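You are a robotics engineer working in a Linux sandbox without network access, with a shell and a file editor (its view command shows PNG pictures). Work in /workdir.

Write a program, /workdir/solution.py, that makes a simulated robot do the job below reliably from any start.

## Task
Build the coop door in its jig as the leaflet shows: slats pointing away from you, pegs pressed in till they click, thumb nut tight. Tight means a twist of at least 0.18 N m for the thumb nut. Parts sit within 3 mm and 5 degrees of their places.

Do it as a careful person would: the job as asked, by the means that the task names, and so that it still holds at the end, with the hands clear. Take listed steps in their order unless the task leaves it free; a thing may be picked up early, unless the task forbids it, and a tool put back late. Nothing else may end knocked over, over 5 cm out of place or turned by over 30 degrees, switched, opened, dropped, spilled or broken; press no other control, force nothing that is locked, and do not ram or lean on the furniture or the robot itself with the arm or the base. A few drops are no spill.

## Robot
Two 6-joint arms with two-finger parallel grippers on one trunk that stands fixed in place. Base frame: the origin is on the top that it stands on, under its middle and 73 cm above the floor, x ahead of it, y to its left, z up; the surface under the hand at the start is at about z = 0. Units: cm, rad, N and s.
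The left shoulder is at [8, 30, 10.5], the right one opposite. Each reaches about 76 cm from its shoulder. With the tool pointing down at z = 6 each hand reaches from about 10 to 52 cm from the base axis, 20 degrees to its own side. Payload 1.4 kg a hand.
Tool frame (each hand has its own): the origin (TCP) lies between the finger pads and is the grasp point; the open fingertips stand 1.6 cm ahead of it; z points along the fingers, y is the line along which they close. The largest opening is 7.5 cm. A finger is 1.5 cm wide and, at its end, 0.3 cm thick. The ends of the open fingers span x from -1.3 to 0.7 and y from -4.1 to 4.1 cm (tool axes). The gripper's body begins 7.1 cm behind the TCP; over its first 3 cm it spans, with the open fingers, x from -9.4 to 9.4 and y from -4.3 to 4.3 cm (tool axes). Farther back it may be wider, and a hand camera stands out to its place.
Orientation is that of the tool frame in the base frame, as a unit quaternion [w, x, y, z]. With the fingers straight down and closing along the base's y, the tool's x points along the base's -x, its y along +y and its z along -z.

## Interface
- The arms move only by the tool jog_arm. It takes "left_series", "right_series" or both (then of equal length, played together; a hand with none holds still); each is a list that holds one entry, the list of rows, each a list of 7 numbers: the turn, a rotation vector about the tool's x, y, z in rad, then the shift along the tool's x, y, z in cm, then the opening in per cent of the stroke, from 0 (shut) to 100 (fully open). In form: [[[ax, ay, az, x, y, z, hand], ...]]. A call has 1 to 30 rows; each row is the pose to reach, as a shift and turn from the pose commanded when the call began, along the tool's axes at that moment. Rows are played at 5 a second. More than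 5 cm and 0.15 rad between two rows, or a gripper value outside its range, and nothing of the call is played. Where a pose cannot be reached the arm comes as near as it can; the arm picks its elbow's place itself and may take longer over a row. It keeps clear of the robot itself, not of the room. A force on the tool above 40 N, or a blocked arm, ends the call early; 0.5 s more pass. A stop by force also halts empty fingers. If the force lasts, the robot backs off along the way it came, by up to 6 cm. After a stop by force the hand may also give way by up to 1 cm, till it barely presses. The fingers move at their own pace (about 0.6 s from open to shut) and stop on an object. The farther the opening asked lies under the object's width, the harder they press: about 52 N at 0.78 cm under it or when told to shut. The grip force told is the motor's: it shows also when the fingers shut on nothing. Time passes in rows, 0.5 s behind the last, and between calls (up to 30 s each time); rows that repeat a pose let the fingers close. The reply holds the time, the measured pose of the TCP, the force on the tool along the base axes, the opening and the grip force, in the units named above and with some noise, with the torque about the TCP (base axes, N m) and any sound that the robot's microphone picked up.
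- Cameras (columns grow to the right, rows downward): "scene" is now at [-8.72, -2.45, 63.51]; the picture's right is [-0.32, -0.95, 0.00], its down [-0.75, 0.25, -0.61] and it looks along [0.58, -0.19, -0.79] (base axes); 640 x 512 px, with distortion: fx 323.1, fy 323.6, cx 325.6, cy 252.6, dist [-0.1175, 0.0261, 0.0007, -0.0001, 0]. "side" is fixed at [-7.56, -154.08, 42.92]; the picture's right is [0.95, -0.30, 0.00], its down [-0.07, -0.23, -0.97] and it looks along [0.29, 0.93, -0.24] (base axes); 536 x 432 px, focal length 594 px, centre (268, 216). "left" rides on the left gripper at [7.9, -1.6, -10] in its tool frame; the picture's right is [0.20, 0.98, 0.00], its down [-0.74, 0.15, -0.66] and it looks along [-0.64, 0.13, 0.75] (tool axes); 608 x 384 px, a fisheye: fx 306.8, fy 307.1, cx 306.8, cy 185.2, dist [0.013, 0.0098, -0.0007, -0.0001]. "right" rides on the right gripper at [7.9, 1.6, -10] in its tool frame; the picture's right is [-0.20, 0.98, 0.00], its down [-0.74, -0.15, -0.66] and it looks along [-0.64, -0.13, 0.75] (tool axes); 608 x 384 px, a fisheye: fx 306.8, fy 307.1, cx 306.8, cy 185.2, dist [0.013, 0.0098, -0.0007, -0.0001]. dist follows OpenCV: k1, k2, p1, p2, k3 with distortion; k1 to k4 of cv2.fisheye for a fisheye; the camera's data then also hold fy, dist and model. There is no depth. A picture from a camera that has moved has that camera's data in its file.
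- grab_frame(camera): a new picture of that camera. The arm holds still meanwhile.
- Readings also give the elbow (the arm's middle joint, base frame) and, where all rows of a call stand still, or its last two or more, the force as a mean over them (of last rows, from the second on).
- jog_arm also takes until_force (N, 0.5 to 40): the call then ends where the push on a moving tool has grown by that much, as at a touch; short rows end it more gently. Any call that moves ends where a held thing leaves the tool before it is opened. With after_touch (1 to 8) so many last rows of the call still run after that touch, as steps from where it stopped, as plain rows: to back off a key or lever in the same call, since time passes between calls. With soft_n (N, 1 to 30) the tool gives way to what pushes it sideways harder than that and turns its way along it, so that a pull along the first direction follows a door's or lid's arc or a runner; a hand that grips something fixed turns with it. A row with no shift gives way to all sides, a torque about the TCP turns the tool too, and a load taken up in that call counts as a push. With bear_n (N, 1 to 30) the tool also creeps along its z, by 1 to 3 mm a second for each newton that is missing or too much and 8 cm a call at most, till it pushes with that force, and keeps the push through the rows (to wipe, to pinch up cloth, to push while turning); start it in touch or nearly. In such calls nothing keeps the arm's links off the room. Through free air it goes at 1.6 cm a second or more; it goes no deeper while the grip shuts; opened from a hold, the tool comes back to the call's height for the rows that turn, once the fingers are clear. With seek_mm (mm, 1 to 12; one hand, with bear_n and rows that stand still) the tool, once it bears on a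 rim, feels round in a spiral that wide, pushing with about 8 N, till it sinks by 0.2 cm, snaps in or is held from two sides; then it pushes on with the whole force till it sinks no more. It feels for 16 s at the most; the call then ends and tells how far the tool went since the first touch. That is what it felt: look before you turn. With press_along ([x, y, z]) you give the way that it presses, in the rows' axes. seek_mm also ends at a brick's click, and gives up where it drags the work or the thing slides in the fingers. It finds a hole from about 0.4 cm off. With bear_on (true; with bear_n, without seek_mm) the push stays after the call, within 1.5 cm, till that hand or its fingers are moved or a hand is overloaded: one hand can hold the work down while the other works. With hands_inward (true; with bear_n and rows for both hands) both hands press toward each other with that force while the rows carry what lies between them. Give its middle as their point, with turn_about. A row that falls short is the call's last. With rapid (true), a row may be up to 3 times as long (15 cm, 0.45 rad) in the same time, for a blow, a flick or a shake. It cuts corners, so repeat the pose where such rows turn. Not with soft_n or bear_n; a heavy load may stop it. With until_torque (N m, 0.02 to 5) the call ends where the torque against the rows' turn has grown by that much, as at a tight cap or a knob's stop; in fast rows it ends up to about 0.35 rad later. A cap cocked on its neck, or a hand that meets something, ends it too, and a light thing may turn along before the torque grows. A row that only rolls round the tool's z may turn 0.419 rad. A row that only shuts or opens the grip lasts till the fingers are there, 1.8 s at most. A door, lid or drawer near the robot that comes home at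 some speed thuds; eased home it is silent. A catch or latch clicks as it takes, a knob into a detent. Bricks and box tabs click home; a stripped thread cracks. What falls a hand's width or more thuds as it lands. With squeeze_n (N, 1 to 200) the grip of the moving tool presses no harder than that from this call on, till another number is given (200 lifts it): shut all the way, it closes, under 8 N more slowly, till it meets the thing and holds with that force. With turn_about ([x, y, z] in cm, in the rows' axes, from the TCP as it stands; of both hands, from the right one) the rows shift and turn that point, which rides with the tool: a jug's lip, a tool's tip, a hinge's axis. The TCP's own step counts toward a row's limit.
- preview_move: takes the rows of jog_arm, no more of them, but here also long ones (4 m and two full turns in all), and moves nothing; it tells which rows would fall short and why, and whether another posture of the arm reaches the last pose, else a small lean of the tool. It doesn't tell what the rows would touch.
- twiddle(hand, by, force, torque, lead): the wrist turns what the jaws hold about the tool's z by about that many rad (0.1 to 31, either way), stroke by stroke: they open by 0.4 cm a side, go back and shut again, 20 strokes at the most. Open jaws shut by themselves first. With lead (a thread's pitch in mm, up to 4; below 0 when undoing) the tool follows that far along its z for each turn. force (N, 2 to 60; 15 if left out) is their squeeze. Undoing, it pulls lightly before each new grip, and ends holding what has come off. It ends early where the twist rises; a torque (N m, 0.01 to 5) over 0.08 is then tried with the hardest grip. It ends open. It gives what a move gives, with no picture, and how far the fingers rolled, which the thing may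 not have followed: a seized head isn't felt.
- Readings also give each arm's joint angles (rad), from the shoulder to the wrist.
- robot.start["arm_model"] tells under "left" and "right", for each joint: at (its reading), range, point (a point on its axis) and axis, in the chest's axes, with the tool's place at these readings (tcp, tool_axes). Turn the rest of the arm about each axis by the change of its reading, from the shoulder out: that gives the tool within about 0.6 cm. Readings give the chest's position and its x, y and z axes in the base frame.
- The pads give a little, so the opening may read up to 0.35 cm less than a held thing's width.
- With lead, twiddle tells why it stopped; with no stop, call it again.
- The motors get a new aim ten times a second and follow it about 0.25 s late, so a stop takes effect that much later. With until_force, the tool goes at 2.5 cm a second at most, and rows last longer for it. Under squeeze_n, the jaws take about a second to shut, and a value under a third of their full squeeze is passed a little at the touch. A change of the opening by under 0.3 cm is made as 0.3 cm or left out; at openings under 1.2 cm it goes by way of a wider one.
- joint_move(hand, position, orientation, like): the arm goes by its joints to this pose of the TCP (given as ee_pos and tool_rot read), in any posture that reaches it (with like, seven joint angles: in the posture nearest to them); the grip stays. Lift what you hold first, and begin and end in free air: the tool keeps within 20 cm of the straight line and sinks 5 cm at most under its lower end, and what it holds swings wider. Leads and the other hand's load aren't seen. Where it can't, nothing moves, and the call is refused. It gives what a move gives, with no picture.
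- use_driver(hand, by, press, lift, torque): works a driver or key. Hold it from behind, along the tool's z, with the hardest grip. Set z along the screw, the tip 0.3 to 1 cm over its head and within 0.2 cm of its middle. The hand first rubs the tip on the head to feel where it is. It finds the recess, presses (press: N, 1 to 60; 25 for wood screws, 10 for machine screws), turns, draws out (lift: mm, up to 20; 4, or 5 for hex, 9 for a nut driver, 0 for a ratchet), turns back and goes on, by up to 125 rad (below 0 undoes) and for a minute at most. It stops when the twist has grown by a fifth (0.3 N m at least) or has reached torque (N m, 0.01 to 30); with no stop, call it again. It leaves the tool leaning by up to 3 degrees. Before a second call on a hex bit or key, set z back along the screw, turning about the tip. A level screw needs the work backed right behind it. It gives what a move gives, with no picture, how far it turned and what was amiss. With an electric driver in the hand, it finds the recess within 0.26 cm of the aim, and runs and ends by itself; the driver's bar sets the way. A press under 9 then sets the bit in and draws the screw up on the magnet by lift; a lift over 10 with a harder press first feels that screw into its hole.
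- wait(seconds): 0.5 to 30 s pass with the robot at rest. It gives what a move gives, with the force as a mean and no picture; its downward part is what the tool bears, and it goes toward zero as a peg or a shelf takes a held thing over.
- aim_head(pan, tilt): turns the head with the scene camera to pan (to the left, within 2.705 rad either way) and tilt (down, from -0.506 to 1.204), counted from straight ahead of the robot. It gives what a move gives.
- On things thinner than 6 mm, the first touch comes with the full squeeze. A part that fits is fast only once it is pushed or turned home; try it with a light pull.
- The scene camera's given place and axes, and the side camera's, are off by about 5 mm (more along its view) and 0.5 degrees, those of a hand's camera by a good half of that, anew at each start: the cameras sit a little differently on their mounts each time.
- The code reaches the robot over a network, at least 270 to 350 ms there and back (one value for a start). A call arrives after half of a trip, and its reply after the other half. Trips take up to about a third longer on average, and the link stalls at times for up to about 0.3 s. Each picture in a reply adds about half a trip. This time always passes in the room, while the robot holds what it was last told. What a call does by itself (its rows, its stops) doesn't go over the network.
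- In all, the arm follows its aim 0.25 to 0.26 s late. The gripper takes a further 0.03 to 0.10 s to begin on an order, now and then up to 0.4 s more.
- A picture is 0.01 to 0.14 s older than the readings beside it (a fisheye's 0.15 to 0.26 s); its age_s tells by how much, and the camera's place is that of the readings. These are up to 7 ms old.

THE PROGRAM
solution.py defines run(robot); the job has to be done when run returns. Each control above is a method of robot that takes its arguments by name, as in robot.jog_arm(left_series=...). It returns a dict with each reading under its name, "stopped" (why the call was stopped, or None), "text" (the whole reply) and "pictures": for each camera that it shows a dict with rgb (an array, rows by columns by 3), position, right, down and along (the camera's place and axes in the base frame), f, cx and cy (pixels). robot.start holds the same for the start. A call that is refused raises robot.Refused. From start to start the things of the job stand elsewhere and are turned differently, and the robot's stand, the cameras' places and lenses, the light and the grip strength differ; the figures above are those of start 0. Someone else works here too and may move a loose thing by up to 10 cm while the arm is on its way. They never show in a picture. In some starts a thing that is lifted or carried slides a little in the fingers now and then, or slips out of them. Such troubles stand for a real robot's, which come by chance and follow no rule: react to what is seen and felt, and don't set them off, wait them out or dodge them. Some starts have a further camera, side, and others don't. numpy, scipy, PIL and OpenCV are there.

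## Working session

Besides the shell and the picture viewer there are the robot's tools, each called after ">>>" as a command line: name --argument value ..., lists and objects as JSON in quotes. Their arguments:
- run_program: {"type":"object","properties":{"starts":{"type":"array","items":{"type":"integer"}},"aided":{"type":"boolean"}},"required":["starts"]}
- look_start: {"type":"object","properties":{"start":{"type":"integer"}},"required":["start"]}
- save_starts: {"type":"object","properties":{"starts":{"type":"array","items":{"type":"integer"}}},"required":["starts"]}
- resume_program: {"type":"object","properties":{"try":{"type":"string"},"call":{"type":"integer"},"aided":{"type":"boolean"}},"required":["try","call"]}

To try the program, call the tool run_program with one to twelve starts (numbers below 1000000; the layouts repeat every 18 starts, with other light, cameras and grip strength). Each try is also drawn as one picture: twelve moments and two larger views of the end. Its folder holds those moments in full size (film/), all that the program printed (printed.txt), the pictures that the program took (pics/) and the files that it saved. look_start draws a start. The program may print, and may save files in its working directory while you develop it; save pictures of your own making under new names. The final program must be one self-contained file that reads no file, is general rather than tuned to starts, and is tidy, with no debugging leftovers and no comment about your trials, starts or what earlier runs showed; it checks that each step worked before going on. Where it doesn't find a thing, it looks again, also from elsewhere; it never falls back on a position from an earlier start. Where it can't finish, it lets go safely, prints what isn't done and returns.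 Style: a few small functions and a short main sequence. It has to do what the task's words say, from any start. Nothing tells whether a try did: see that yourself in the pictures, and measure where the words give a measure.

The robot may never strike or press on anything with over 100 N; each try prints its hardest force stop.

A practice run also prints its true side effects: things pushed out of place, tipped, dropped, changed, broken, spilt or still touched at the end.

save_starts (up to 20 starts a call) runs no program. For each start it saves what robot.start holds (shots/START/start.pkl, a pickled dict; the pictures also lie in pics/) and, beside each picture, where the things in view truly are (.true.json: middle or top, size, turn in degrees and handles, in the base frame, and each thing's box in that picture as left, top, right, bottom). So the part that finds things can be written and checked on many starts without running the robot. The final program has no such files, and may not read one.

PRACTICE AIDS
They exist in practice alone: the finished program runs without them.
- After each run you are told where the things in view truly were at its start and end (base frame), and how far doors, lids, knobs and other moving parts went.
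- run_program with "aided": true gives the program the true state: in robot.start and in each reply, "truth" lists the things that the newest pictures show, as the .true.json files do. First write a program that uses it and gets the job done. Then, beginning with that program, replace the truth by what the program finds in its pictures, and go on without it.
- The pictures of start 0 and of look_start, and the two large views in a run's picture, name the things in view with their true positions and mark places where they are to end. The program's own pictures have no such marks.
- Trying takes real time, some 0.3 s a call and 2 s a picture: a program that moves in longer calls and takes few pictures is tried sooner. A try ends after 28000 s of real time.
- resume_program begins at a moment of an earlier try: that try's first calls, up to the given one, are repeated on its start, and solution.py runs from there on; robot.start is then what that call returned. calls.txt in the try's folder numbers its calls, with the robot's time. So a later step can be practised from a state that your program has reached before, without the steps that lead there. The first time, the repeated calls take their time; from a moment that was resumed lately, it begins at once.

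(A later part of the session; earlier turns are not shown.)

```bash
cd /workdir; mkdir -p tmp; python3 -c "
from PIL import Image
im=Image.open('shots/0/pics/000_scene.png').crop((180,60,520,340)).resize((1360,1120),Image.LANCZOS); im.save('tmp/a.png')
import json,pickle
for s in range(18):
    d=pickle.load(open(f'shots/{s}/start.pkl','rb'))
    print(s,d['left_ee_pos'],d['right_ee_pos'],d['head pan, tilt'],list(d['pictures']), d['pictures']['scene']['position'], d['chest position'])
    t=json.load(open(f'shots/{s}/pics/000_scene.true.json'))
    for th in t['things']: print('    ',th['name'],th['centre'],th['size'],th['yaw'],th['tilt'], {k:v for k,v in th.items() if k not in ('name','centre','size','yaw','tilt','box','foot_top_z')})
"
```

```text
0 [39.92, 29.65, 12.96] [8.69, -64.22, 13.16] [-0.325, 0.916] ['scene', 'right', 'left', 'side'] [-8.72 -2.45 63.51] [0.01, 0.01, 10.49]
     pointed brace [37.0, -43.5, 0.8] [28.1, 3.2, 1.6] 0.0 0 {}
     pointed slat [37.5, 4.8, 0.6] [4.8, 28.2, 1.2] -86.0 0 {}
     pointed slat [34.4, 14.0, 0.6] [4.8, 28.2, 1.2] -94.0 0 {}
     pointed slat [29.9, 23.9, 0.6] [4.8, 28.2, 1.2] -86.0 0 {}
     pointed slat [42.9, 32.5, 0.6] [4.8, 28.2, 1.2] -86.0 0 {}
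     turn button [47.3, -49.6, 0.6] [2.0, 6.8, 1.2] -75.0 0 {}
     wooden peg [39.4, -61.5, 0.7] [1.6, 1.6, 3.8] 19.0 79 {}
     wooden peg [39.3, -52.5, 0.7] [1.6, 1.6, 3.8] -15.0 79 {}
     wooden peg [16.3, -46.4, 0.7] [1.6, 1.6, 3.8] 130.0 79 {}
     wooden peg [42.8, -72.2, 0.7] [1.6, 1.6, 3.8] 4.0 79 {}
     wooden peg [30.2, -69.8, 0.7] [1.6, 1.6, 3.8] -55.0 79 {}
     wooden peg [28.1, -38.7, 0.7] [1.6, 1.6, 3.8] -8.0 79 {}
     wooden peg [22.0, -70.3, 0.7] [1.6, 1.6, 3.8] 36.0 79 {}
     wooden peg [7.8, -49.1, 0.7] [1.6, 1.6, 3.8] -22.0 79 {}
     thumb nut [46.9, -63.0, 0.8] [2.8, 2.8, 1.6] 51.0 0 {}
     peg block [28.0, -57.5, 1.1] [16.0, 8.5, 2.2] -90.0 0 {}
1 [39.87, 29.69, 13.17] [15.69, -53.69, 13.11] [-0.227, 0.901] ['scene', 'right', 'left', 'side'] [-8.43 -1.75 63.62] [-0.01, -0.0, 10.48]
     pointed brace [27.9, -41.5, 0.8] [28.1, 3.2, 1.6] -179.0 0 {}
     pointed slat [43.9, 5.3, 0.6] [4.8, 28.2, 1.2] -88.0 0 {}
     pointed slat [26.3, 13.2, 0.6] [4.8, 28.2, 1.2] -87.0 0 {}
     pointed slat [42.5, 22.1, 0.6] [4.8, 28.2, 1.2] -87.0 0 {}
     pointed slat [36.2, 34.2, 0.6] [4.8, 28.2, 1.2] 86.0 0 {}
     turn button [18.7, -54.9, 0.6] [2.0, 6.8, 1.2] 176.0 0 {}
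     wooden peg [51.8, -61.3, 0.7] [1.6, 1.6, 3.8] -30.0 79 {}
     wooden peg [56.3, -46.1, 0.7] [1.6, 1.6, 3.8] 159.0 79 {}
     wooden peg [60.0, -61.2, 0.7] [1.6, 1.6, 3.8] 172.0 79 {}
     wooden peg [37.0, -49.4, 0.7] [1.6, 1.6, 3.8] 34.0 79 {}
     wooden peg [52.9, -51.6, 0.7] [1.6, 1.6, 3.8] -119.0 79 {}
     wooden peg [41.0, -63.5, 0.7] [1.6, 1.6, 3.8] -111.0 79 {}
     wooden peg [34.9, -69.1, 0.7] [1.6, 1.6, 3.8] -170.0 79 {}
     wooden peg [39.3, -72.9, 0.7] [1.6, 1.6, 3.8] 14.0 79 {}
     thumb nut [7.4, -54.7, 0.8] [2.8, 2.8, 1.6] 67.0 0 {}
     peg block [28.0, -57.5, 1.1] [16.0, 8.5, 2.2] -90.0 0 {}
2 [39.91, 29.63, 13.04] [39.92, -29.73, 13.06] [-0.286, 0.948] ['scene', 'right', 'left', 'side'] [-8.82 -2.11 63.26] [0.01, -0.02, 10.5]
     pointed brace [46.3, -43.5, 0.8] [28.1, 3.2, 1.6] 2.0 0 {}
     pointed slat [33.0, 6.4, 0.6] [4.8, 28.2, 1.2] -88.0 0 {}
     pointed slat [29.4, 16.6, 0.6] [4.8, 28.2, 1.2] -82.0 0 {}
     pointed slat [38.0, 37.8, 0.6] [4.8, 28.2, 1.2] 91.0 0 {}
     pointed slat [34.9, 26.9, 0.6] [4.8, 28.2, 1.2] -86.0 0 {}
     turn button [23.3, -73.0, 0.6] [2.0, 6.8, 1.2] -154.0 0 {}
     wooden peg [54.8, -54.5, 0.7] [1.6, 1.6, 3.8] -14.0 79 {}
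     wooden peg [19.0, -35.6, 0.7] [1.6, 1.6, 3.8] -105.0 79 {}
     wooden peg [13.7, -63.6, 0.7] [1.6, 1.6, 3.8] 152.0 79 {}
     wooden peg [19.5, -64.3, 0.7] [1.6, 1.6, 3.8] 101.0 79 {}
     wooden peg [47.3, -66.8, 0.7] [1.6, 1.6, 3.8] -73.0 79 {}
     wooden peg [18.5, -26.0, 0.7] [1.6, 1.6, 3.8] -134.0 79 {}
     wooden peg [6.6, -46.6, 0.7] [1.6, 1.6, 3.8] 166.0 79 {}
     wooden peg [36.3, -49.5, 0.7] [1.6, 1.6, 3.8] 138.0 79 {}
     thumb nut [36.4, -69.2, 0.8] [2.8, 2.8, 1.6] -76.0 0 {}
     door frame [37.0, -19.0, 4.3] [32.0, 23.0, 6.2] -90.0 0 {}
3 [39.93, 29.72, 13.11] [15.73, -53.66, 13.04] [-0.225, 1.052] ['scene', 'right', 'left', 'side'] [-9.37 -1.52 62.5 ] [-0.01, -0.01, 10.49]
     pointed brace [29.2, -42.4, 0.8] [28.1, 3.2, 1.6] 4.0 0 {}
     pointed slat [34.1, 5.3, 0.6] [4.8, 28.2, 1.2] -90.0 0 {}
     pointed slat [37.7, 14.2, 0.6] [4.8, 28.2, 1.2] -88.0 0 {}
     pointed slat [24.3, 22.2, 0.6] [4.8, 28.2, 1.2] -88.0 0 {}
     pointed slat [45.1, 33.8, 0.6] [4.8, 28.2, 1.2] -77.0 0 {}
     turn button [39.3, -51.5, 0.6] [2.0, 6.8, 1.2] 121.0 0 {}
     wooden peg [41.0, -63.7, 0.7] [1.6, 1.6, 3.8] 147.0 79 {}
     wooden peg [8.2, -44.9, 0.7] [1.6, 1.6, 3.8] -120.0 79 {}
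     wooden peg [9.5, -55.1, 0.7] [1.6, 1.6, 3.8] 94.0 79 {}
     wooden peg [56.1, -47.1, 0.7] [1.6, 1.6, 3.8] -162.0 79 {}
     wooden peg [19.5, -29.4, 0.7] [1.6, 1.6, 3.8] 83.0 79 {}
     wooden peg [18.6, -35.1, 0.7] [1.6, 1.6, 3.8] -116.0 79 {}
     wooden peg [48.0, -64.2, 0.7] [1.6, 1.6, 3.8] -129.0 79 {}
     wooden peg [26.3, -71.6, 0.7] [1.6, 1.6, 3.8] 161.0 79 {}
     thumb nut [46.5, -58.8, 0.8] [2.8, 2.8, 1.6] 107.0 0 {}
     peg block [28.0, -57.5, 1.1] [16.0, 8.5, 2.2] -90.0 0 {}
4 [39.94, 29.69, 11.86] [15.71, -53.68, 13.07] [-0.183, 0.956] ['scene', 'right', 'left', 'side'] [-8.7  -1.35 63.19] [-0.0, -0.01, 10.49]
     pointed brace [37.0, -43.5, 0.8] [28.1, 3.2, 1.6] 0.0 0 {}
     pointed slat [36.0, 4.3, 0.6] [4.8, 28.2, 1.2] 86.0 0 {}
     pointed slat [43.2, 12.7, 0.6] [4.8, 28.2, 1.2] -89.0 0 {}
     pointed slat [39.4, 21.9, 0.6] [4.8, 28.2, 1.2] -94.0 0 {}
     pointed slat [41.7, 34.7, 0.6] [4.8, 28.2, 1.2] -68.0 0 {}
     turn button [48.2, -57.4, 0.6] [2.0, 6.8, 1.2] 133.0 0 {}
     wooden peg [40.6, -59.3, 0.7] [1.6, 1.6, 3.8] -46.0 79 {}
     wooden peg [61.8, -46.4, 0.7] [1.6, 1.6, 3.8] 128.0 79 {}
     wooden peg [41.9, -48.0, 0.7] [1.6, 1.6, 3.8] 23.0 79 {}
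     wooden peg [35.4, -49.5, 0.7] [1.6, 1.6, 3.8] -167.0 79 {}
     wooden peg [33.4, -40.5, 0.7] [1.6, 1.6, 3.8] 176.0 79 {}
     wooden peg [8.7, -44.1, 0.7] [1.6, 1.6, 3.8] -154.0 79 {}
     wooden peg [18.4, -44.2, 0.7] [1.6, 1.6, 3.8] -44.0 79 {}
     wooden peg [15.9, -58.4, 0.7] [1.6, 1.6, 3.8] -144.0 79 {}
     thumb nut [33.6, -73.1, 0.8] [2.8, 2.8, 1.6] -134.0 0 {}
     peg block [28.0, -57.5, 1.1] [16.0, 8.5, 2.2] -90.0 0 {}
5 [39.92, 29.67, 13.01] [39.98, -29.69, 13.08] [-0.201, 0.916] ['scene', 'right', 'left', 'side'] [-8.47 -1.52 63.49] [0.01, -0.01, 10.49]
     pointed brace [30.3, -42.2, 0.8] [28.1, 3.2, 1.6] 2.0 0 {}
     pointed slat [37.2, 4.8, 0.6] [4.8, 28.2, 1.2] -81.0 0 {}
     pointed slat [37.6, 14.3, 0.6] [4.8, 28.2, 1.2] -92.0 0 {}
     pointed slat [27.4, 23.8, 0.6] [4.8, 28.2, 1.2] -94.0 0 {}
     pointed slat [39.6, 35.8, 0.6] [4.8, 28.2, 1.2] 97.0 0 {}
     turn button [39.9, -54.7, 0.6] [2.0, 6.8, 1.2] 134.0 0 {}
     wooden peg [57.3, -39.5, 0.7] [1.6, 1.6, 3.8] 64.0 79 {}
     wooden peg [7.2, -44.3, 0.7] [1.6, 1.6, 3.8] -104.0 79 {}
     wooden peg [10.6, -52.9, 0.7] [1.6, 1.6, 3.8] 89.0 79 {}
     wooden peg [47.7, -56.2, 0.7] [1.6, 1.6, 3.8] -142.0 79 {}
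     wooden peg [18.5, -51.0, 0.7] [1.6, 1.6, 3.8] -131.0 79 {}
     wooden peg [12.8, -59.1, 0.7] [1.6, 1.6, 3.8] -82.0 79 {}
     wooden peg [29.6, -70.1, 0.7] [1.6, 1.6, 3.8] 109.0 79 {}
     wooden peg [16.0, -65.0, 0.7] [1.6, 1.6, 3.8] -96.0 79 {}
     thumb nut [36.7, -69.9, 0.8] [2.8, 2.8, 1.6] -64.0 0 {}
     door frame [37.0, -19.0, 4.3] [32.0, 23.0, 6.2] -90.0 0 {}
6 [39.93, 29.68, 12.24] [8.63, -64.18, 13.16] [-0.168, 0.871] ['scene', 'right', 'left', 'side'] [-8.17 -1.32 63.85] [-0.0, 0.01, 10.48]
     pointed brace [53.4, -47.9, 0.8] [28.1, 3.2, 1.6] 8.0 0 {}
     pointed slat [38.2, 2.9, 0.6] [4.8, 28.2, 1.2] -95.0 0 {}
     pointed slat [30.4, 12.3, 0.6] [4.8, 28.2, 1.2] 93.0 0 {}
     pointed slat [44.5, 20.2, 0.6] [4.8, 28.2, 1.2] -88.0 0 {}
     pointed slat [31.8, 31.3, 0.6] [4.8, 28.2, 1.2] -102.0 0 {}
     turn button [15.0, -39.5, 0.6] [2.0, 6.8, 1.2] -84.0 0 {}
     wooden peg [34.0, -44.9, 0.7] [1.6, 1.6, 3.8] -51.0 79 {}
     wooden peg [52.1, -54.4, 0.7] [1.6, 1.6, 3.8] 91.0 79 {}
     wooden peg [37.5, -63.1, 0.7] [1.6, 1.6, 3.8] 106.0 79 {}
     wooden peg [43.3, -38.5, 0.7] [1.6, 1.6, 3.8] 173.0 79 {}
     wooden peg [40.4, -71.4, 0.7] [1.6, 1.6, 3.8] 162.0 79 {}
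     wooden peg [34.4, -75.3, 0.7] [1.6, 1.6, 3.8] -143.0 79 {}
     wooden peg [53.6, -65.0, 0.7] [1.6, 1.6, 3.8] -22.0 79 {}
     wooden peg [9.9, -44.4, 0.7] [1.6, 1.6, 3.8] 75.0 79 {}
     thumb nut [42.2, -56.8, 0.8] [2.8, 2.8, 1.6] 121.0 0 {}
     peg block [28.0, -57.5, 1.1] [16.0, 8.5, 2.2] -90.0 0 {}
7 [39.9, 29.63, 11.52] [15.7, -53.69, 13.07] [-0.326, 1.016] ['scene', 'right', 'left', 'side'] [-9.32 -2.27 62.77] [0.01, 0.02, 10.49]
     pointed brace [37.3, -43.9, 0.8] [28.1, 3.2, 1.6] 3.0 0 {}
     pointed slat [34.1, 6.5, 0.6] [4.8, 28.2, 1.2] -88.0 0 {}
     pointed slat [39.1, 13.8, 0.6] [4.8, 28.2, 1.2] -90.0 0 {}
     pointed slat [37.1, 21.3, 0.6] [4.8, 28.2, 1.2] -92.0 0 {}
     pointed slat [47.1, 30.1, 0.6] [4.8, 28.2, 1.2] 93.0 0 {}
     turn button [14.3, -42.8, 0.6] [2.0, 6.8, 1.2] -94.0 0 {}
     wooden peg [37.3, -57.2, 0.7] [1.6, 1.6, 3.8] 29.0 79 {}
     wooden peg [36.7, -73.7, 0.7] [1.6, 1.6, 3.8] 164.0 79 {}
     wooden peg [42.7, -68.6, 0.7] [1.6, 1.6, 3.8] -22.0 79 {}
     wooden peg [28.3, -38.4, 0.6] [1.6, 1.6, 3.8] -56.0 80 {}
     wooden peg [50.2, -58.6, 0.7] [1.6, 1.6, 3.8] 127.0 79 {}
     wooden peg [5.4, -54.2, 0.7] [1.6, 1.6, 3.8] 140.0 79 {}
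     wooden peg [45.2, -50.1, 0.7] [1.6, 1.6, 3.8] 34.0 79 {}
     wooden peg [15.2, -55.0, 0.7] [1.6, 1.6, 3.8] -76.0 79 {}
     thumb nut [42.6, -55.5, 0.8] [2.8, 2.8, 1.6] 179.0 0 {}
     peg block [28.0, -57.5, 1.1] [16.0, 8.5, 2.2] -90.0 0 {}
8 [39.96, 29.65, 10.99] [15.74, -53.68, 13.06] [-0.288, 0.986] ['scene', 'right', 'left', 'side'] [-9.05 -2.06 62.98] [-0.02, -0.01, 10.5]
     pointed brace [50.1, -59.2, 0.8] [28.1, 3.2, 1.6] -89.0 0 {}
     pointed slat [46.5, 3.6, 0.6] [4.8, 28.2, 1.2] -92.0 0 {}
     pointed slat [42.1, 12.6, 0.6] [4.8, 28.2, 1.2] -94.0 0 {}
     pointed slat [37.6, 22.6, 0.6] [4.8, 28.2, 1.2] 89.0 0 {}
     pointed slat [26.6, 30.9, 0.6] [4.8, 28.2, 1.2] -87.0 0 {}
     turn button [12.0, -66.1, 0.6] [2.0, 6.8, 1.2] 153.0 0 {}
     wooden peg [43.1, -47.2, 0.7] [1.6, 1.6, 3.8] 179.0 79 {}
     wooden peg [32.3, -43.7, 0.7] [1.6, 1.6, 3.8] 12.0 79 {}
     wooden peg [16.7, -52.8, 0.7] [1.6, 1.6, 3.8] -111.0 79 {}
     wooden peg [34.4, -70.2, 0.7] [1.6, 1.6, 3.8] -170.0 79 {}
     wooden peg [37.9, -57.2, 0.7] [1.6, 1.6, 3.8] 0.0 79 {}
     wooden peg [18.7, -63.7, 0.7] [1.6, 1.6, 3.8] 138.0 79 {}
     wooden peg [28.5, -39.5, 0.7] [1.6, 1.6, 3.8] -43.0 79 {}
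     wooden peg [20.1, -42.3, 0.7] [1.6, 1.6, 3.8] -176.0 79 {}
     thumb nut [38.1, -40.1, 0.8] [2.8, 2.8, 1.6] 54.0 0 {}
     peg block [28.0, -57.5, 1.1] [16.0, 8.5, 2.2] -90.0 0 {}
9 [39.93, 29.66, 13.02] [8.66, -64.2, 13.14] [-0.253, 0.902] ['scene', 'right', 'left', 'side'] [-8.49 -1.94 63.61] [0.0, -0.01, 10.51]
     pointed brace [28.2, -42.3, 0.8] [28.1, 3.2, 1.6] -8.0 0 {}
     pointed slat [36.6, 5.3, 0.6] [4.8, 28.2, 1.2] -87.0 0 {}
     pointed slat [28.4, 13.0, 0.6] [4.8, 28.2, 1.2] -91.0 0 {}
     pointed slat [49.5, 21.3, 0.6] [4.8, 28.2, 1.2] -90.0 0 {}
     pointed slat [37.5, 33.5, 0.6] [4.8, 28.2, 1.2] 75.0 0 {}
     turn button [50.9, -62.9, 0.6] [2.0, 6.8, 1.2] 69.0 0 {}
     wooden peg [42.7, -49.8, 0.7] [1.6, 1.6, 3.8] -83.0 79 {}
     wooden peg [21.7, -68.9, 0.7] [1.6, 1.6, 3.8] 156.0 79 {}
     wooden peg [36.6, -71.9, 0.7] [1.6, 1.6, 3.8] 56.0 79 {}
     wooden peg [43.9, -56.9, 0.7] [1.6, 1.6, 3.8] 121.0 79 {}
     wooden peg [14.8, -54.7, 0.7] [1.6, 1.6, 3.8] -94.0 79 {}
     wooden peg [42.1, -75.1, 0.7] [1.6, 1.6, 3.8] -156.0 79 {}
     wooden peg [38.7, -51.7, 0.7] [1.6, 1.6, 3.8] 67.0 79 {}
     wooden peg [14.5, -61.1, 0.7] [1.6, 1.6, 3.8] -115.0 79 {}
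     thumb nut [48.4, -46.8, 0.8] [2.8, 2.8, 1.6] -173.0 0 {}
     peg block [28.0, -57.5, 1.1] [16.0, 8.5, 2.2] -90.0 0 {}
10 [39.95, 29.74, 12.21] [6.93, -56.94, 12.3] [-0.223, 0.819] ['scene', 'right', 'left', 'side'] [-7.47 -1.94 63.7 ] [-0.01, 0.0, 10.51]
     pointed brace [38.2, -44.2, 0.8] [28.1, 3.2, 1.6] 1.0 0 {}
     pointed slat [35.7, 4.7, 0.6] [4.8, 28.2, 1.2] -93.0 0 {}
     pointed slat [36.4, 13.4, 0.6] [4.8, 28.2, 1.2] -89.0 0 {}
     pointed slat [33.4, 22.1, 0.6] [4.8, 28.2, 1.2] -91.0 0 {}
     pointed slat [47.1, 33.4, 0.6] [4.8, 28.2, 1.2] 81.0 0 {}
     turn button [13.5, -41.6, 0.6] [2.0, 6.8, 1.2] 147.0 0 {}
     wooden peg [39.3, -38.5, 0.7] [1.6, 1.6, 3.8] 159.0 79 {}
     wooden peg [44.3, -51.7, 0.7] [1.6, 1.6, 3.8] 75.0 79 {}
     wooden peg [47.3, -39.3, 0.7] [1.6, 1.6, 3.8] 126.0 79 {}
     wooden peg [31.1, -68.8, 0.7] [1.6, 1.6, 3.8] -147.0 79 {}
     wooden peg [19.7, -57.5, 0.7] [1.6, 1.6, 3.8] 102.0 79 {}
     wooden peg [36.1, -51.7, 0.7] [1.6, 1.6, 3.8] -13.0 79 {}
     wooden peg [37.2, -63.7, 0.7] [1.6, 1.6, 3.8] -44.0 79 {}
     wooden peg [14.2, -56.9, 0.7] [1.6, 1.6, 3.8] 64.0 79 {}
     thumb nut [25.0, -75.2, 0.8] [2.8, 2.8, 1.6] 83.0 0 {}
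     peg block [28.0, -57.5, 1.1] [16.0, 8.5, 2.2] -90.0 0 {}
11 [39.93, 29.71, 13.02] [8.67, -64.21, 13.16] [-0.239, 1.038] ['scene', 'right', 'left', 'side'] [-9.3  -1.63 62.6 ] [-0.02, 0.02, 10.5]
     pointed brace [31.1, -43.6, 0.8] [28.1, 3.2, 1.6] -180.0 0 {}
     pointed slat [29.9, 5.1, 0.6] [4.8, 28.2, 1.2] -92.0 0 {}
     pointed slat [34.1, 13.0, 0.6] [4.8, 28.2, 1.2] -88.0 0 {}
     pointed slat [54.0, 23.0, 0.6] [4.8, 28.2, 1.2] -92.0 0 {}
     pointed slat [28.2, 33.0, 0.6] [4.8, 28.2, 1.2] -80.0 0 {}
     turn button [40.2, -63.0, 0.6] [2.0, 6.8, 1.2] 9.0 0 {}
     wooden peg [33.9, -69.3, 0.7] [1.6, 1.6, 3.8] 172.0 79 {}
     wooden peg [46.0, -67.9, 0.7] [1.6, 1.6, 3.8] -127.0 79 {}
     wooden peg [45.7, -49.2, 0.7] [1.6, 1.6, 3.8] 87.0 79 {}
     wooden peg [12.2, -48.0, 0.7] [1.6, 1.6, 3.8] -17.0 79 {}
     wooden peg [14.3, -68.9, 0.7] [1.6, 1.6, 3.8] 139.0 79 {}
     wooden peg [49.0, -54.6, 0.7] [1.6, 1.6, 3.8] -35.0 79 {}
     wooden peg [41.9, -38.7, 0.7] [1.6, 1.6, 3.8] -7.0 79 {}
     wooden peg [11.4, -58.5, 0.7] [1.6, 1.6, 3.8] 160.0 79 {}
     thumb nut [51.7, -64.4, 0.8] [2.8, 2.8, 1.6] 11.0 0 {}
     peg block [28.0, -57.5, 1.1] [16.0, 8.5, 2.2] -90.0 0 {}
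12 [39.93, 29.69, 13.01] [8.69, -64.19, 13.16] [-0.339, 1.047] ['scene', 'right', 'left', 'side'] [-9.55 -2.28 62.54] [0.0, -0.0, 10.49]
     pointed brace [35.1, -44.6, 0.8] [28.1, 3.2, 1.6] 178.0 0 {}
     pointed slat [36.6, 5.5, 0.6] [4.8, 28.2, 1.2] -90.0 0 {}
     pointed slat [39.2, 13.0, 0.6] [4.8, 28.2, 1.2] -94.0 0 {}
     pointed slat [38.7, 21.7, 0.6] [4.8, 28.2, 1.2] -91.0 0 {}
     pointed slat [27.2, 30.4, 0.6] [4.8, 28.2, 1.2] -82.0 0 {}
     turn button [44.4, -68.1, 0.6] [2.0, 6.8, 1.2] -149.0 0 {}
     wooden peg [37.4, -39.0, 0.7] [1.6, 1.6, 3.8] -1.0 79 {}
     wooden peg [34.2, -67.1, 0.7] [1.6, 1.6, 3.8] -119.0 79 {}
     wooden peg [12.5, -47.1, 0.7] [1.6, 1.6, 3.8] 35.0 79 {}
     wooden peg [14.8, -62.8, 0.7] [1.6, 1.6, 3.8] 68.0 79 {}
     wooden peg [3.8, -43.6, 0.7] [1.6, 1.6, 3.8] 150.0 79 {}
     wooden peg [37.7, -54.2, 0.7] [1.6, 1.6, 3.8] -101.0 79 {}
     wooden peg [14.4, -68.5, 0.7] [1.6, 1.6, 3.8] -21.0 79 {}
     wooden peg [55.1, -55.8, 0.7] [1.6, 1.6, 3.8] 118.0 79 {}
     thumb nut [52.5, -66.7, 0.8] [2.8, 2.8, 1.6] 130.0 0 {}
     peg block [28.0, -57.5, 1.1] [16.0, 8.5, 2.2] -90.0 0 {}
13 [39.94, 29.66, 11.09] [15.71, -53.66, 13.09] [-0.281, 0.913] ['scene', 'right', 'left', 'side'] [-8.61 -2.13 63.53] [-0.0, 0.01, 10.47]
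     pointed brace [46.3, -44.0, 0.8] [28.1, 3.2, 1.6] -2.0 0 {}
     pointed slat [36.8, 4.1, 0.6] [4.8, 28.2, 1.2] -92.0 0 {}
     pointed slat [44.6, 14.2, 0.6] [4.8, 28.2, 1.2] -86.0 0 {}
     pointed slat [26.5, 22.1, 0.6] [4.8, 28.2, 1.2] -93.0 0 {}
     pointed slat [35.0, 32.7, 0.6] [4.8, 28.2, 1.2] -77.0 0 {}
     turn button [61.5, -51.0, 0.6] [2.0, 6.8, 1.2] -95.0 0 {}
     wooden peg [26.0, -74.9, 0.7] [1.6, 1.6, 3.8] 25.0 79 {}
     wooden peg [46.2, -70.3, 0.7] [1.6, 1.6, 3.8] 121.0 79 {}
     wooden peg [41.7, -50.5, 0.7] [1.6, 1.6, 3.8] -24.0 79 {}
     wooden peg [54.2, -53.3, 0.7] [1.6, 1.6, 3.8] -61.0 79 {}
     wooden peg [10.1, -50.5, 0.7] [1.6, 1.6, 3.8] -8.0 79 {}
     wooden peg [12.2, -40.6, 0.7] [1.6, 1.6, 3.8] 1.0 79 {}
     wooden peg [37.6, -57.9, 0.7] [1.6, 1.6, 3.8] 142.0 79 {}
     wooden peg [24.7, -43.5, 0.7] [1.6, 1.6, 3.8] -121.0 79 {}
     thumb nut [43.2, -55.4, 0.8] [2.8, 2.8, 1.6] 32.0 0 {}
     peg block [28.0, -57.5, 1.1] [16.0, 8.5, 2.2] -90.0 0 {}
14 [39.93, 29.68, 13.07] [15.72, -53.72, 13.12] [-0.232, 0.984] ['scene', 'right', 'left', 'side'] [-8.94 -1.67 62.99] [-0.01, -0.0, 10.48]
     pointed brace [41.0, -42.8, 0.8] [28.1, 3.2, 1.6] 0.0 0 {}
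     pointed slat [37.7, 5.3, 0.6] [4.8, 28.2, 1.2] -94.0 0 {}
     pointed slat [34.9, 13.7, 0.6] [4.8, 28.2, 1.2] -89.0 0 {}
     pointed slat [27.4, 22.7, 0.6] [4.8, 28.2, 1.2] -80.0 0 {}
     pointed slat [38.0, 34.0, 0.6] [4.8, 28.2, 1.2] -90.0 0 {}
     turn button [22.5, -44.5, 0.6] [2.0, 6.8, 1.2] -166.0 0 {}
     wooden peg [53.3, -66.7, 0.7] [1.6, 1.6, 3.8] -30.0 79 {}
     wooden peg [47.5, -71.4, 0.7] [1.6, 1.6, 3.8] 63.0 79 {}
     wooden peg [43.7, -48.1, 0.7] [1.6, 1.6, 3.8] 98.0 79 {}
     wooden peg [27.4, -63.8, 0.7] [1.6, 1.6, 3.8] -92.0 79 {}
     wooden peg [39.2, -59.0, 0.6] [1.6, 1.6, 3.8] -95.0 80 {}
     wooden peg [15.8, -52.4, 0.7] [1.6, 1.6, 3.8] 130.0 79 {}
     wooden peg [55.0, -50.9, 0.7] [1.6, 1.6, 3.8] -30.0 79 {}
     wooden peg [29.5, -49.0, 0.7] [1.6, 1.6, 3.8] -39.0 79 {}
     thumb nut [51.5, -58.3, 0.8] [2.8, 2.8, 1.6] 149.0 0 {}
     peg block [32.6, -61.9, 1.1] [16.0, 8.5, 2.2] -95.0 0 {}
15 [39.91, 29.65, 13.48] [8.67, -64.18, 13.19] [-0.276, 1.04] ['scene', 'right', 'left', 'side'] [-9.37 -1.87 62.59] [-0.0, 0.0, 10.51]
     pointed brace [23.4, -44.6, 0.8] [28.1, 3.2, 1.6] 176.0 0 {}
     pointed slat [23.6, 6.9, 0.6] [4.8, 28.2, 1.2] 89.0 0 {}
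     pointed slat [39.7, 13.7, 0.6] [4.8, 28.2, 1.2] -90.0 0 {}
     pointed slat [42.6, 25.3, 0.6] [4.8, 28.2, 1.2] -73.0 0 {}
     pointed slat [31.8, 36.9, 0.6] [4.8, 28.2, 1.2] 88.0 0 {}
     turn button [42.4, -52.2, 0.6] [2.0, 6.8, 1.2] 134.0 0 {}
     wooden peg [20.7, -72.4, 0.7] [1.6, 1.6, 3.8] -61.0 79 {}
     wooden peg [18.0, -63.2, 0.7] [1.6, 1.6, 3.8] -137.0 79 {}
     wooden peg [38.0, -39.0, 0.7] [1.6, 1.6, 3.8] 15.0 79 {}
     wooden peg [18.2, -51.1, 0.7] [1.6, 1.6, 3.8] 160.0 79 {}
     wooden peg [43.4, -45.7, 0.7] [1.6, 1.6, 3.8] -139.0 79 {}
     wooden peg [41.8, -72.1, 0.7] [1.6, 1.6, 3.8] 131.0 79 {}
     wooden peg [44.3, -66.0, 0.7] [1.6, 1.6, 3.8] -15.0 79 {}
     wooden peg [37.7, -61.4, 0.7] [1.6, 1.6, 3.8] 158.0 79 {}
     thumb nut [56.4, -52.5, 0.8] [2.8, 2.8, 1.6] -8.0 0 {}
     peg block [28.0, -57.5, 1.1] [16.0, 8.5, 2.2] -90.0 0 {}
16 [39.97, 29.65, 10.97] [15.68, -53.69, 13.05] [-0.223, 0.876] ['scene', 'right', 'left', 'side'] [-8.28 -1.76 63.82] [-0.0, -0.02, 10.51]
     pointed brace [44.6, -43.1, 0.8] [28.1, 3.2, 1.6] -1.0 0 {}
     pointed slat [33.5, 5.8, 0.6] [4.8, 28.2, 1.2] -93.0 0 {}
     pointed slat [39.2, 12.9, 0.6] [4.8, 28.2, 1.2] -90.0 0 {}
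     pointed slat [32.6, 21.7, 0.6] [4.8, 28.2, 1.2] 96.0 0 {}
     pointed slat [36.2, 33.7, 0.6] [4.8, 28.2, 1.2] 80.0 0 {}
     turn button [40.4, -53.3, 0.6] [2.0, 6.8, 1.2] -37.0 0 {}
     wooden peg [19.5, -64.2, 0.7] [1.6, 1.6, 3.8] -11.0 79 {}
     wooden peg [30.4, -69.2, 0.7] [1.6, 1.6, 3.8] 174.0 79 {}
     wooden peg [56.4, -57.7, 0.7] [1.6, 1.6, 3.8] -38.0 79 {}
     wooden peg [25.7, -42.3, 0.7] [1.6, 1.6, 3.8] 167.0 79 {}
     wooden peg [26.7, -38.7, 0.6] [1.6, 1.6, 3.8] -115.0 80 {}
     wooden peg [14.3, -23.8, 0.7] [1.6, 1.6, 3.8] -5.0 79 {}
     wooden peg [47.8, -71.2, 0.7] [1.6, 1.6, 3.8] -115.0 79 {}
     wooden peg [49.0, -50.1, 0.7] [1.6, 1.6, 3.8] -107.0 79 {}
     thumb nut [39.0, -62.2, 0.8] [2.8, 2.8, 1.6] -154.0 0 {}
     peg block [28.0, -57.5, 1.1] [16.0, 8.5, 2.2] -90.0 0 {}
17 [39.89, 29.72, 13.04] [8.67, -64.16, 13.17] [-0.316, 1.098] ['scene', 'right', 'left', 'side'] [-9.83 -2.01 62.21] [-0.0, -0.0, 10.5]
     pointed brace [54.7, -51.4, 0.8] [28.1, 3.2, 1.6] -48.0 0 {}
     pointed slat [34.2, 5.0, 0.6] [4.8, 28.2, 1.2] -87.0 0 {}
     pointed slat [23.9, 13.0, 0.6] [4.8, 28.2, 1.2] 89.0 0 {}
     pointed slat [56.9, 17.6, 0.6] [4.8, 28.2, 1.2] 94.0 0 {}
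     pointed slat [37.7, 31.4, 0.6] [4.8, 28.2, 1.2] -115.0 0 {}
     turn button [54.9, -69.7, 0.6] [2.0, 6.8, 1.2] 136.0 0 {}
     wooden peg [16.5, -23.7, 0.7] [1.6, 1.6, 3.8] -95.0 79 {}
     wooden peg [39.3, -52.6, 0.7] [1.6, 1.6, 3.8] 164.0 79 {}
     wooden peg [15.8, -58.1, 0.7] [1.6, 1.6, 3.8] 114.0 79 {}
     wooden peg [24.2, -44.0, 0.7] [1.6, 1.6, 3.8] 6.0 79 {}
     wooden peg [40.3, -64.0, 0.7] [1.6, 1.6, 3.8] -103.0 79 {}
     wooden peg [39.1, -71.7, 0.7] [1.6, 1.6, 3.8] -135.0 79 {}
     wooden peg [12.2, -71.7, 0.7] [1.6, 1.6, 3.8] -116.0 79 {}
     wooden peg [17.9, -69.4, 0.7] [1.6, 1.6, 3.8] -12.0 79 {}
     thumb nut [15.3, -40.4, 0.8] [2.8, 2.8, 1.6] 44.0 0 {}
     peg block [28.0, -57.5, 1.1] [16.0, 8.5, 2.2] -90.0 0 {}
```

View /workdir/tmp/a.png

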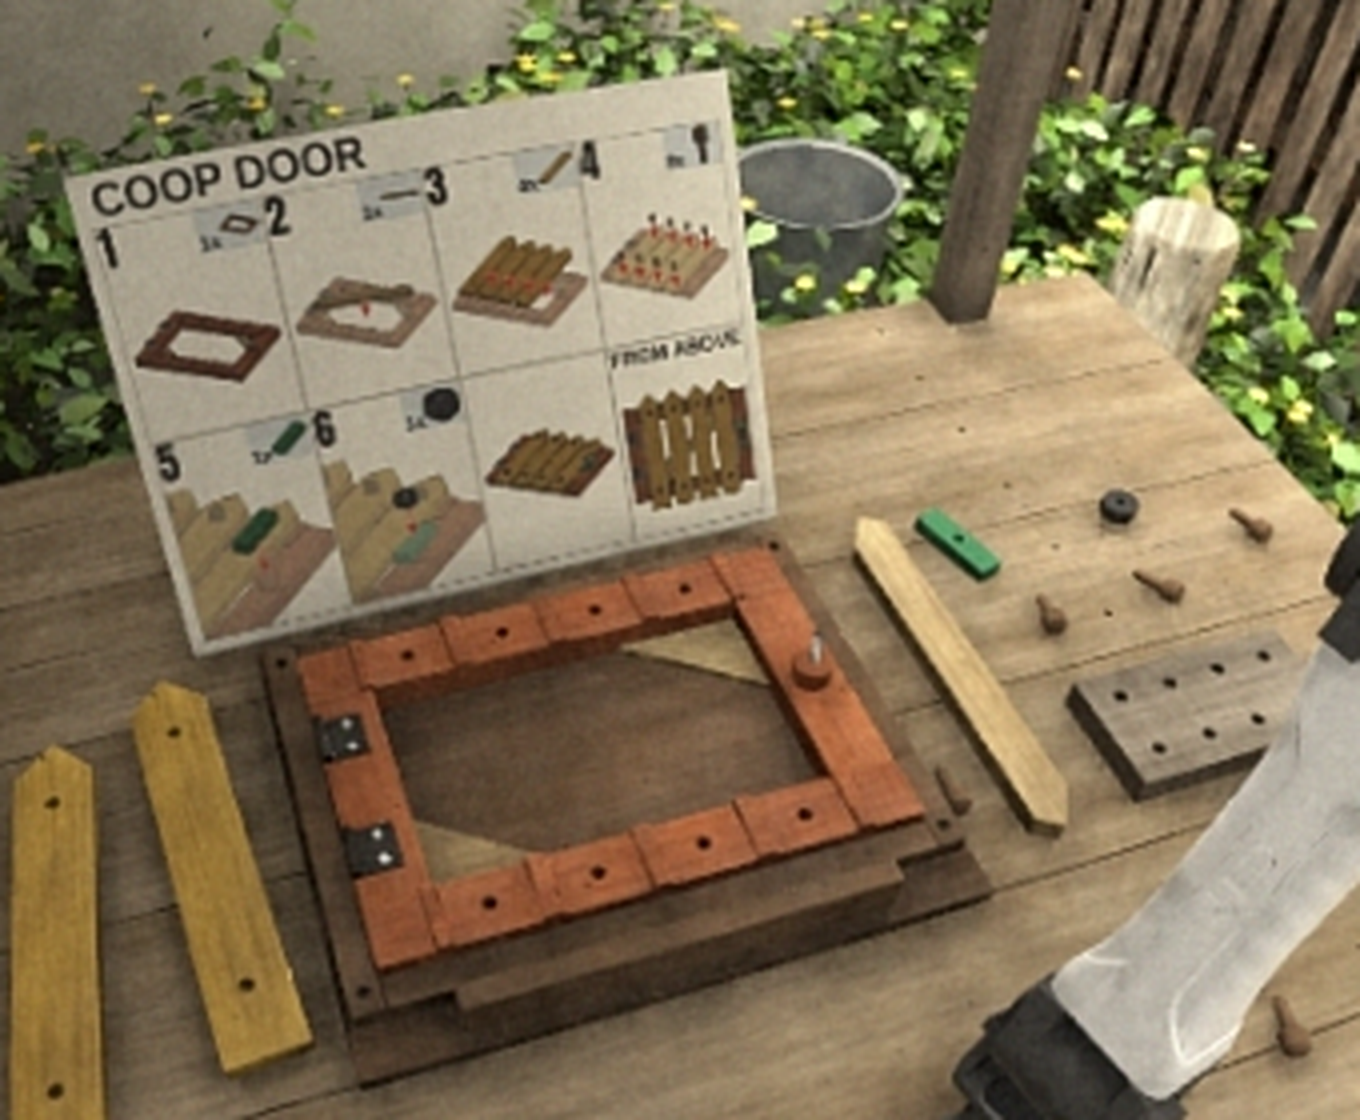

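```bash
cd /workdir; python3 -c "
from PIL import Image
for k in range(3):
    W=Image.new('RGB',(640*3,512*2))
    for i in range(6):
        W.paste(Image.open(f'shots/{k*6+i}/pics/000_scene.png'),((i%3)*640,(i//3)*512))
    W.save(f'tmp/m{k}.png')
"
```

```text
(no output)
```

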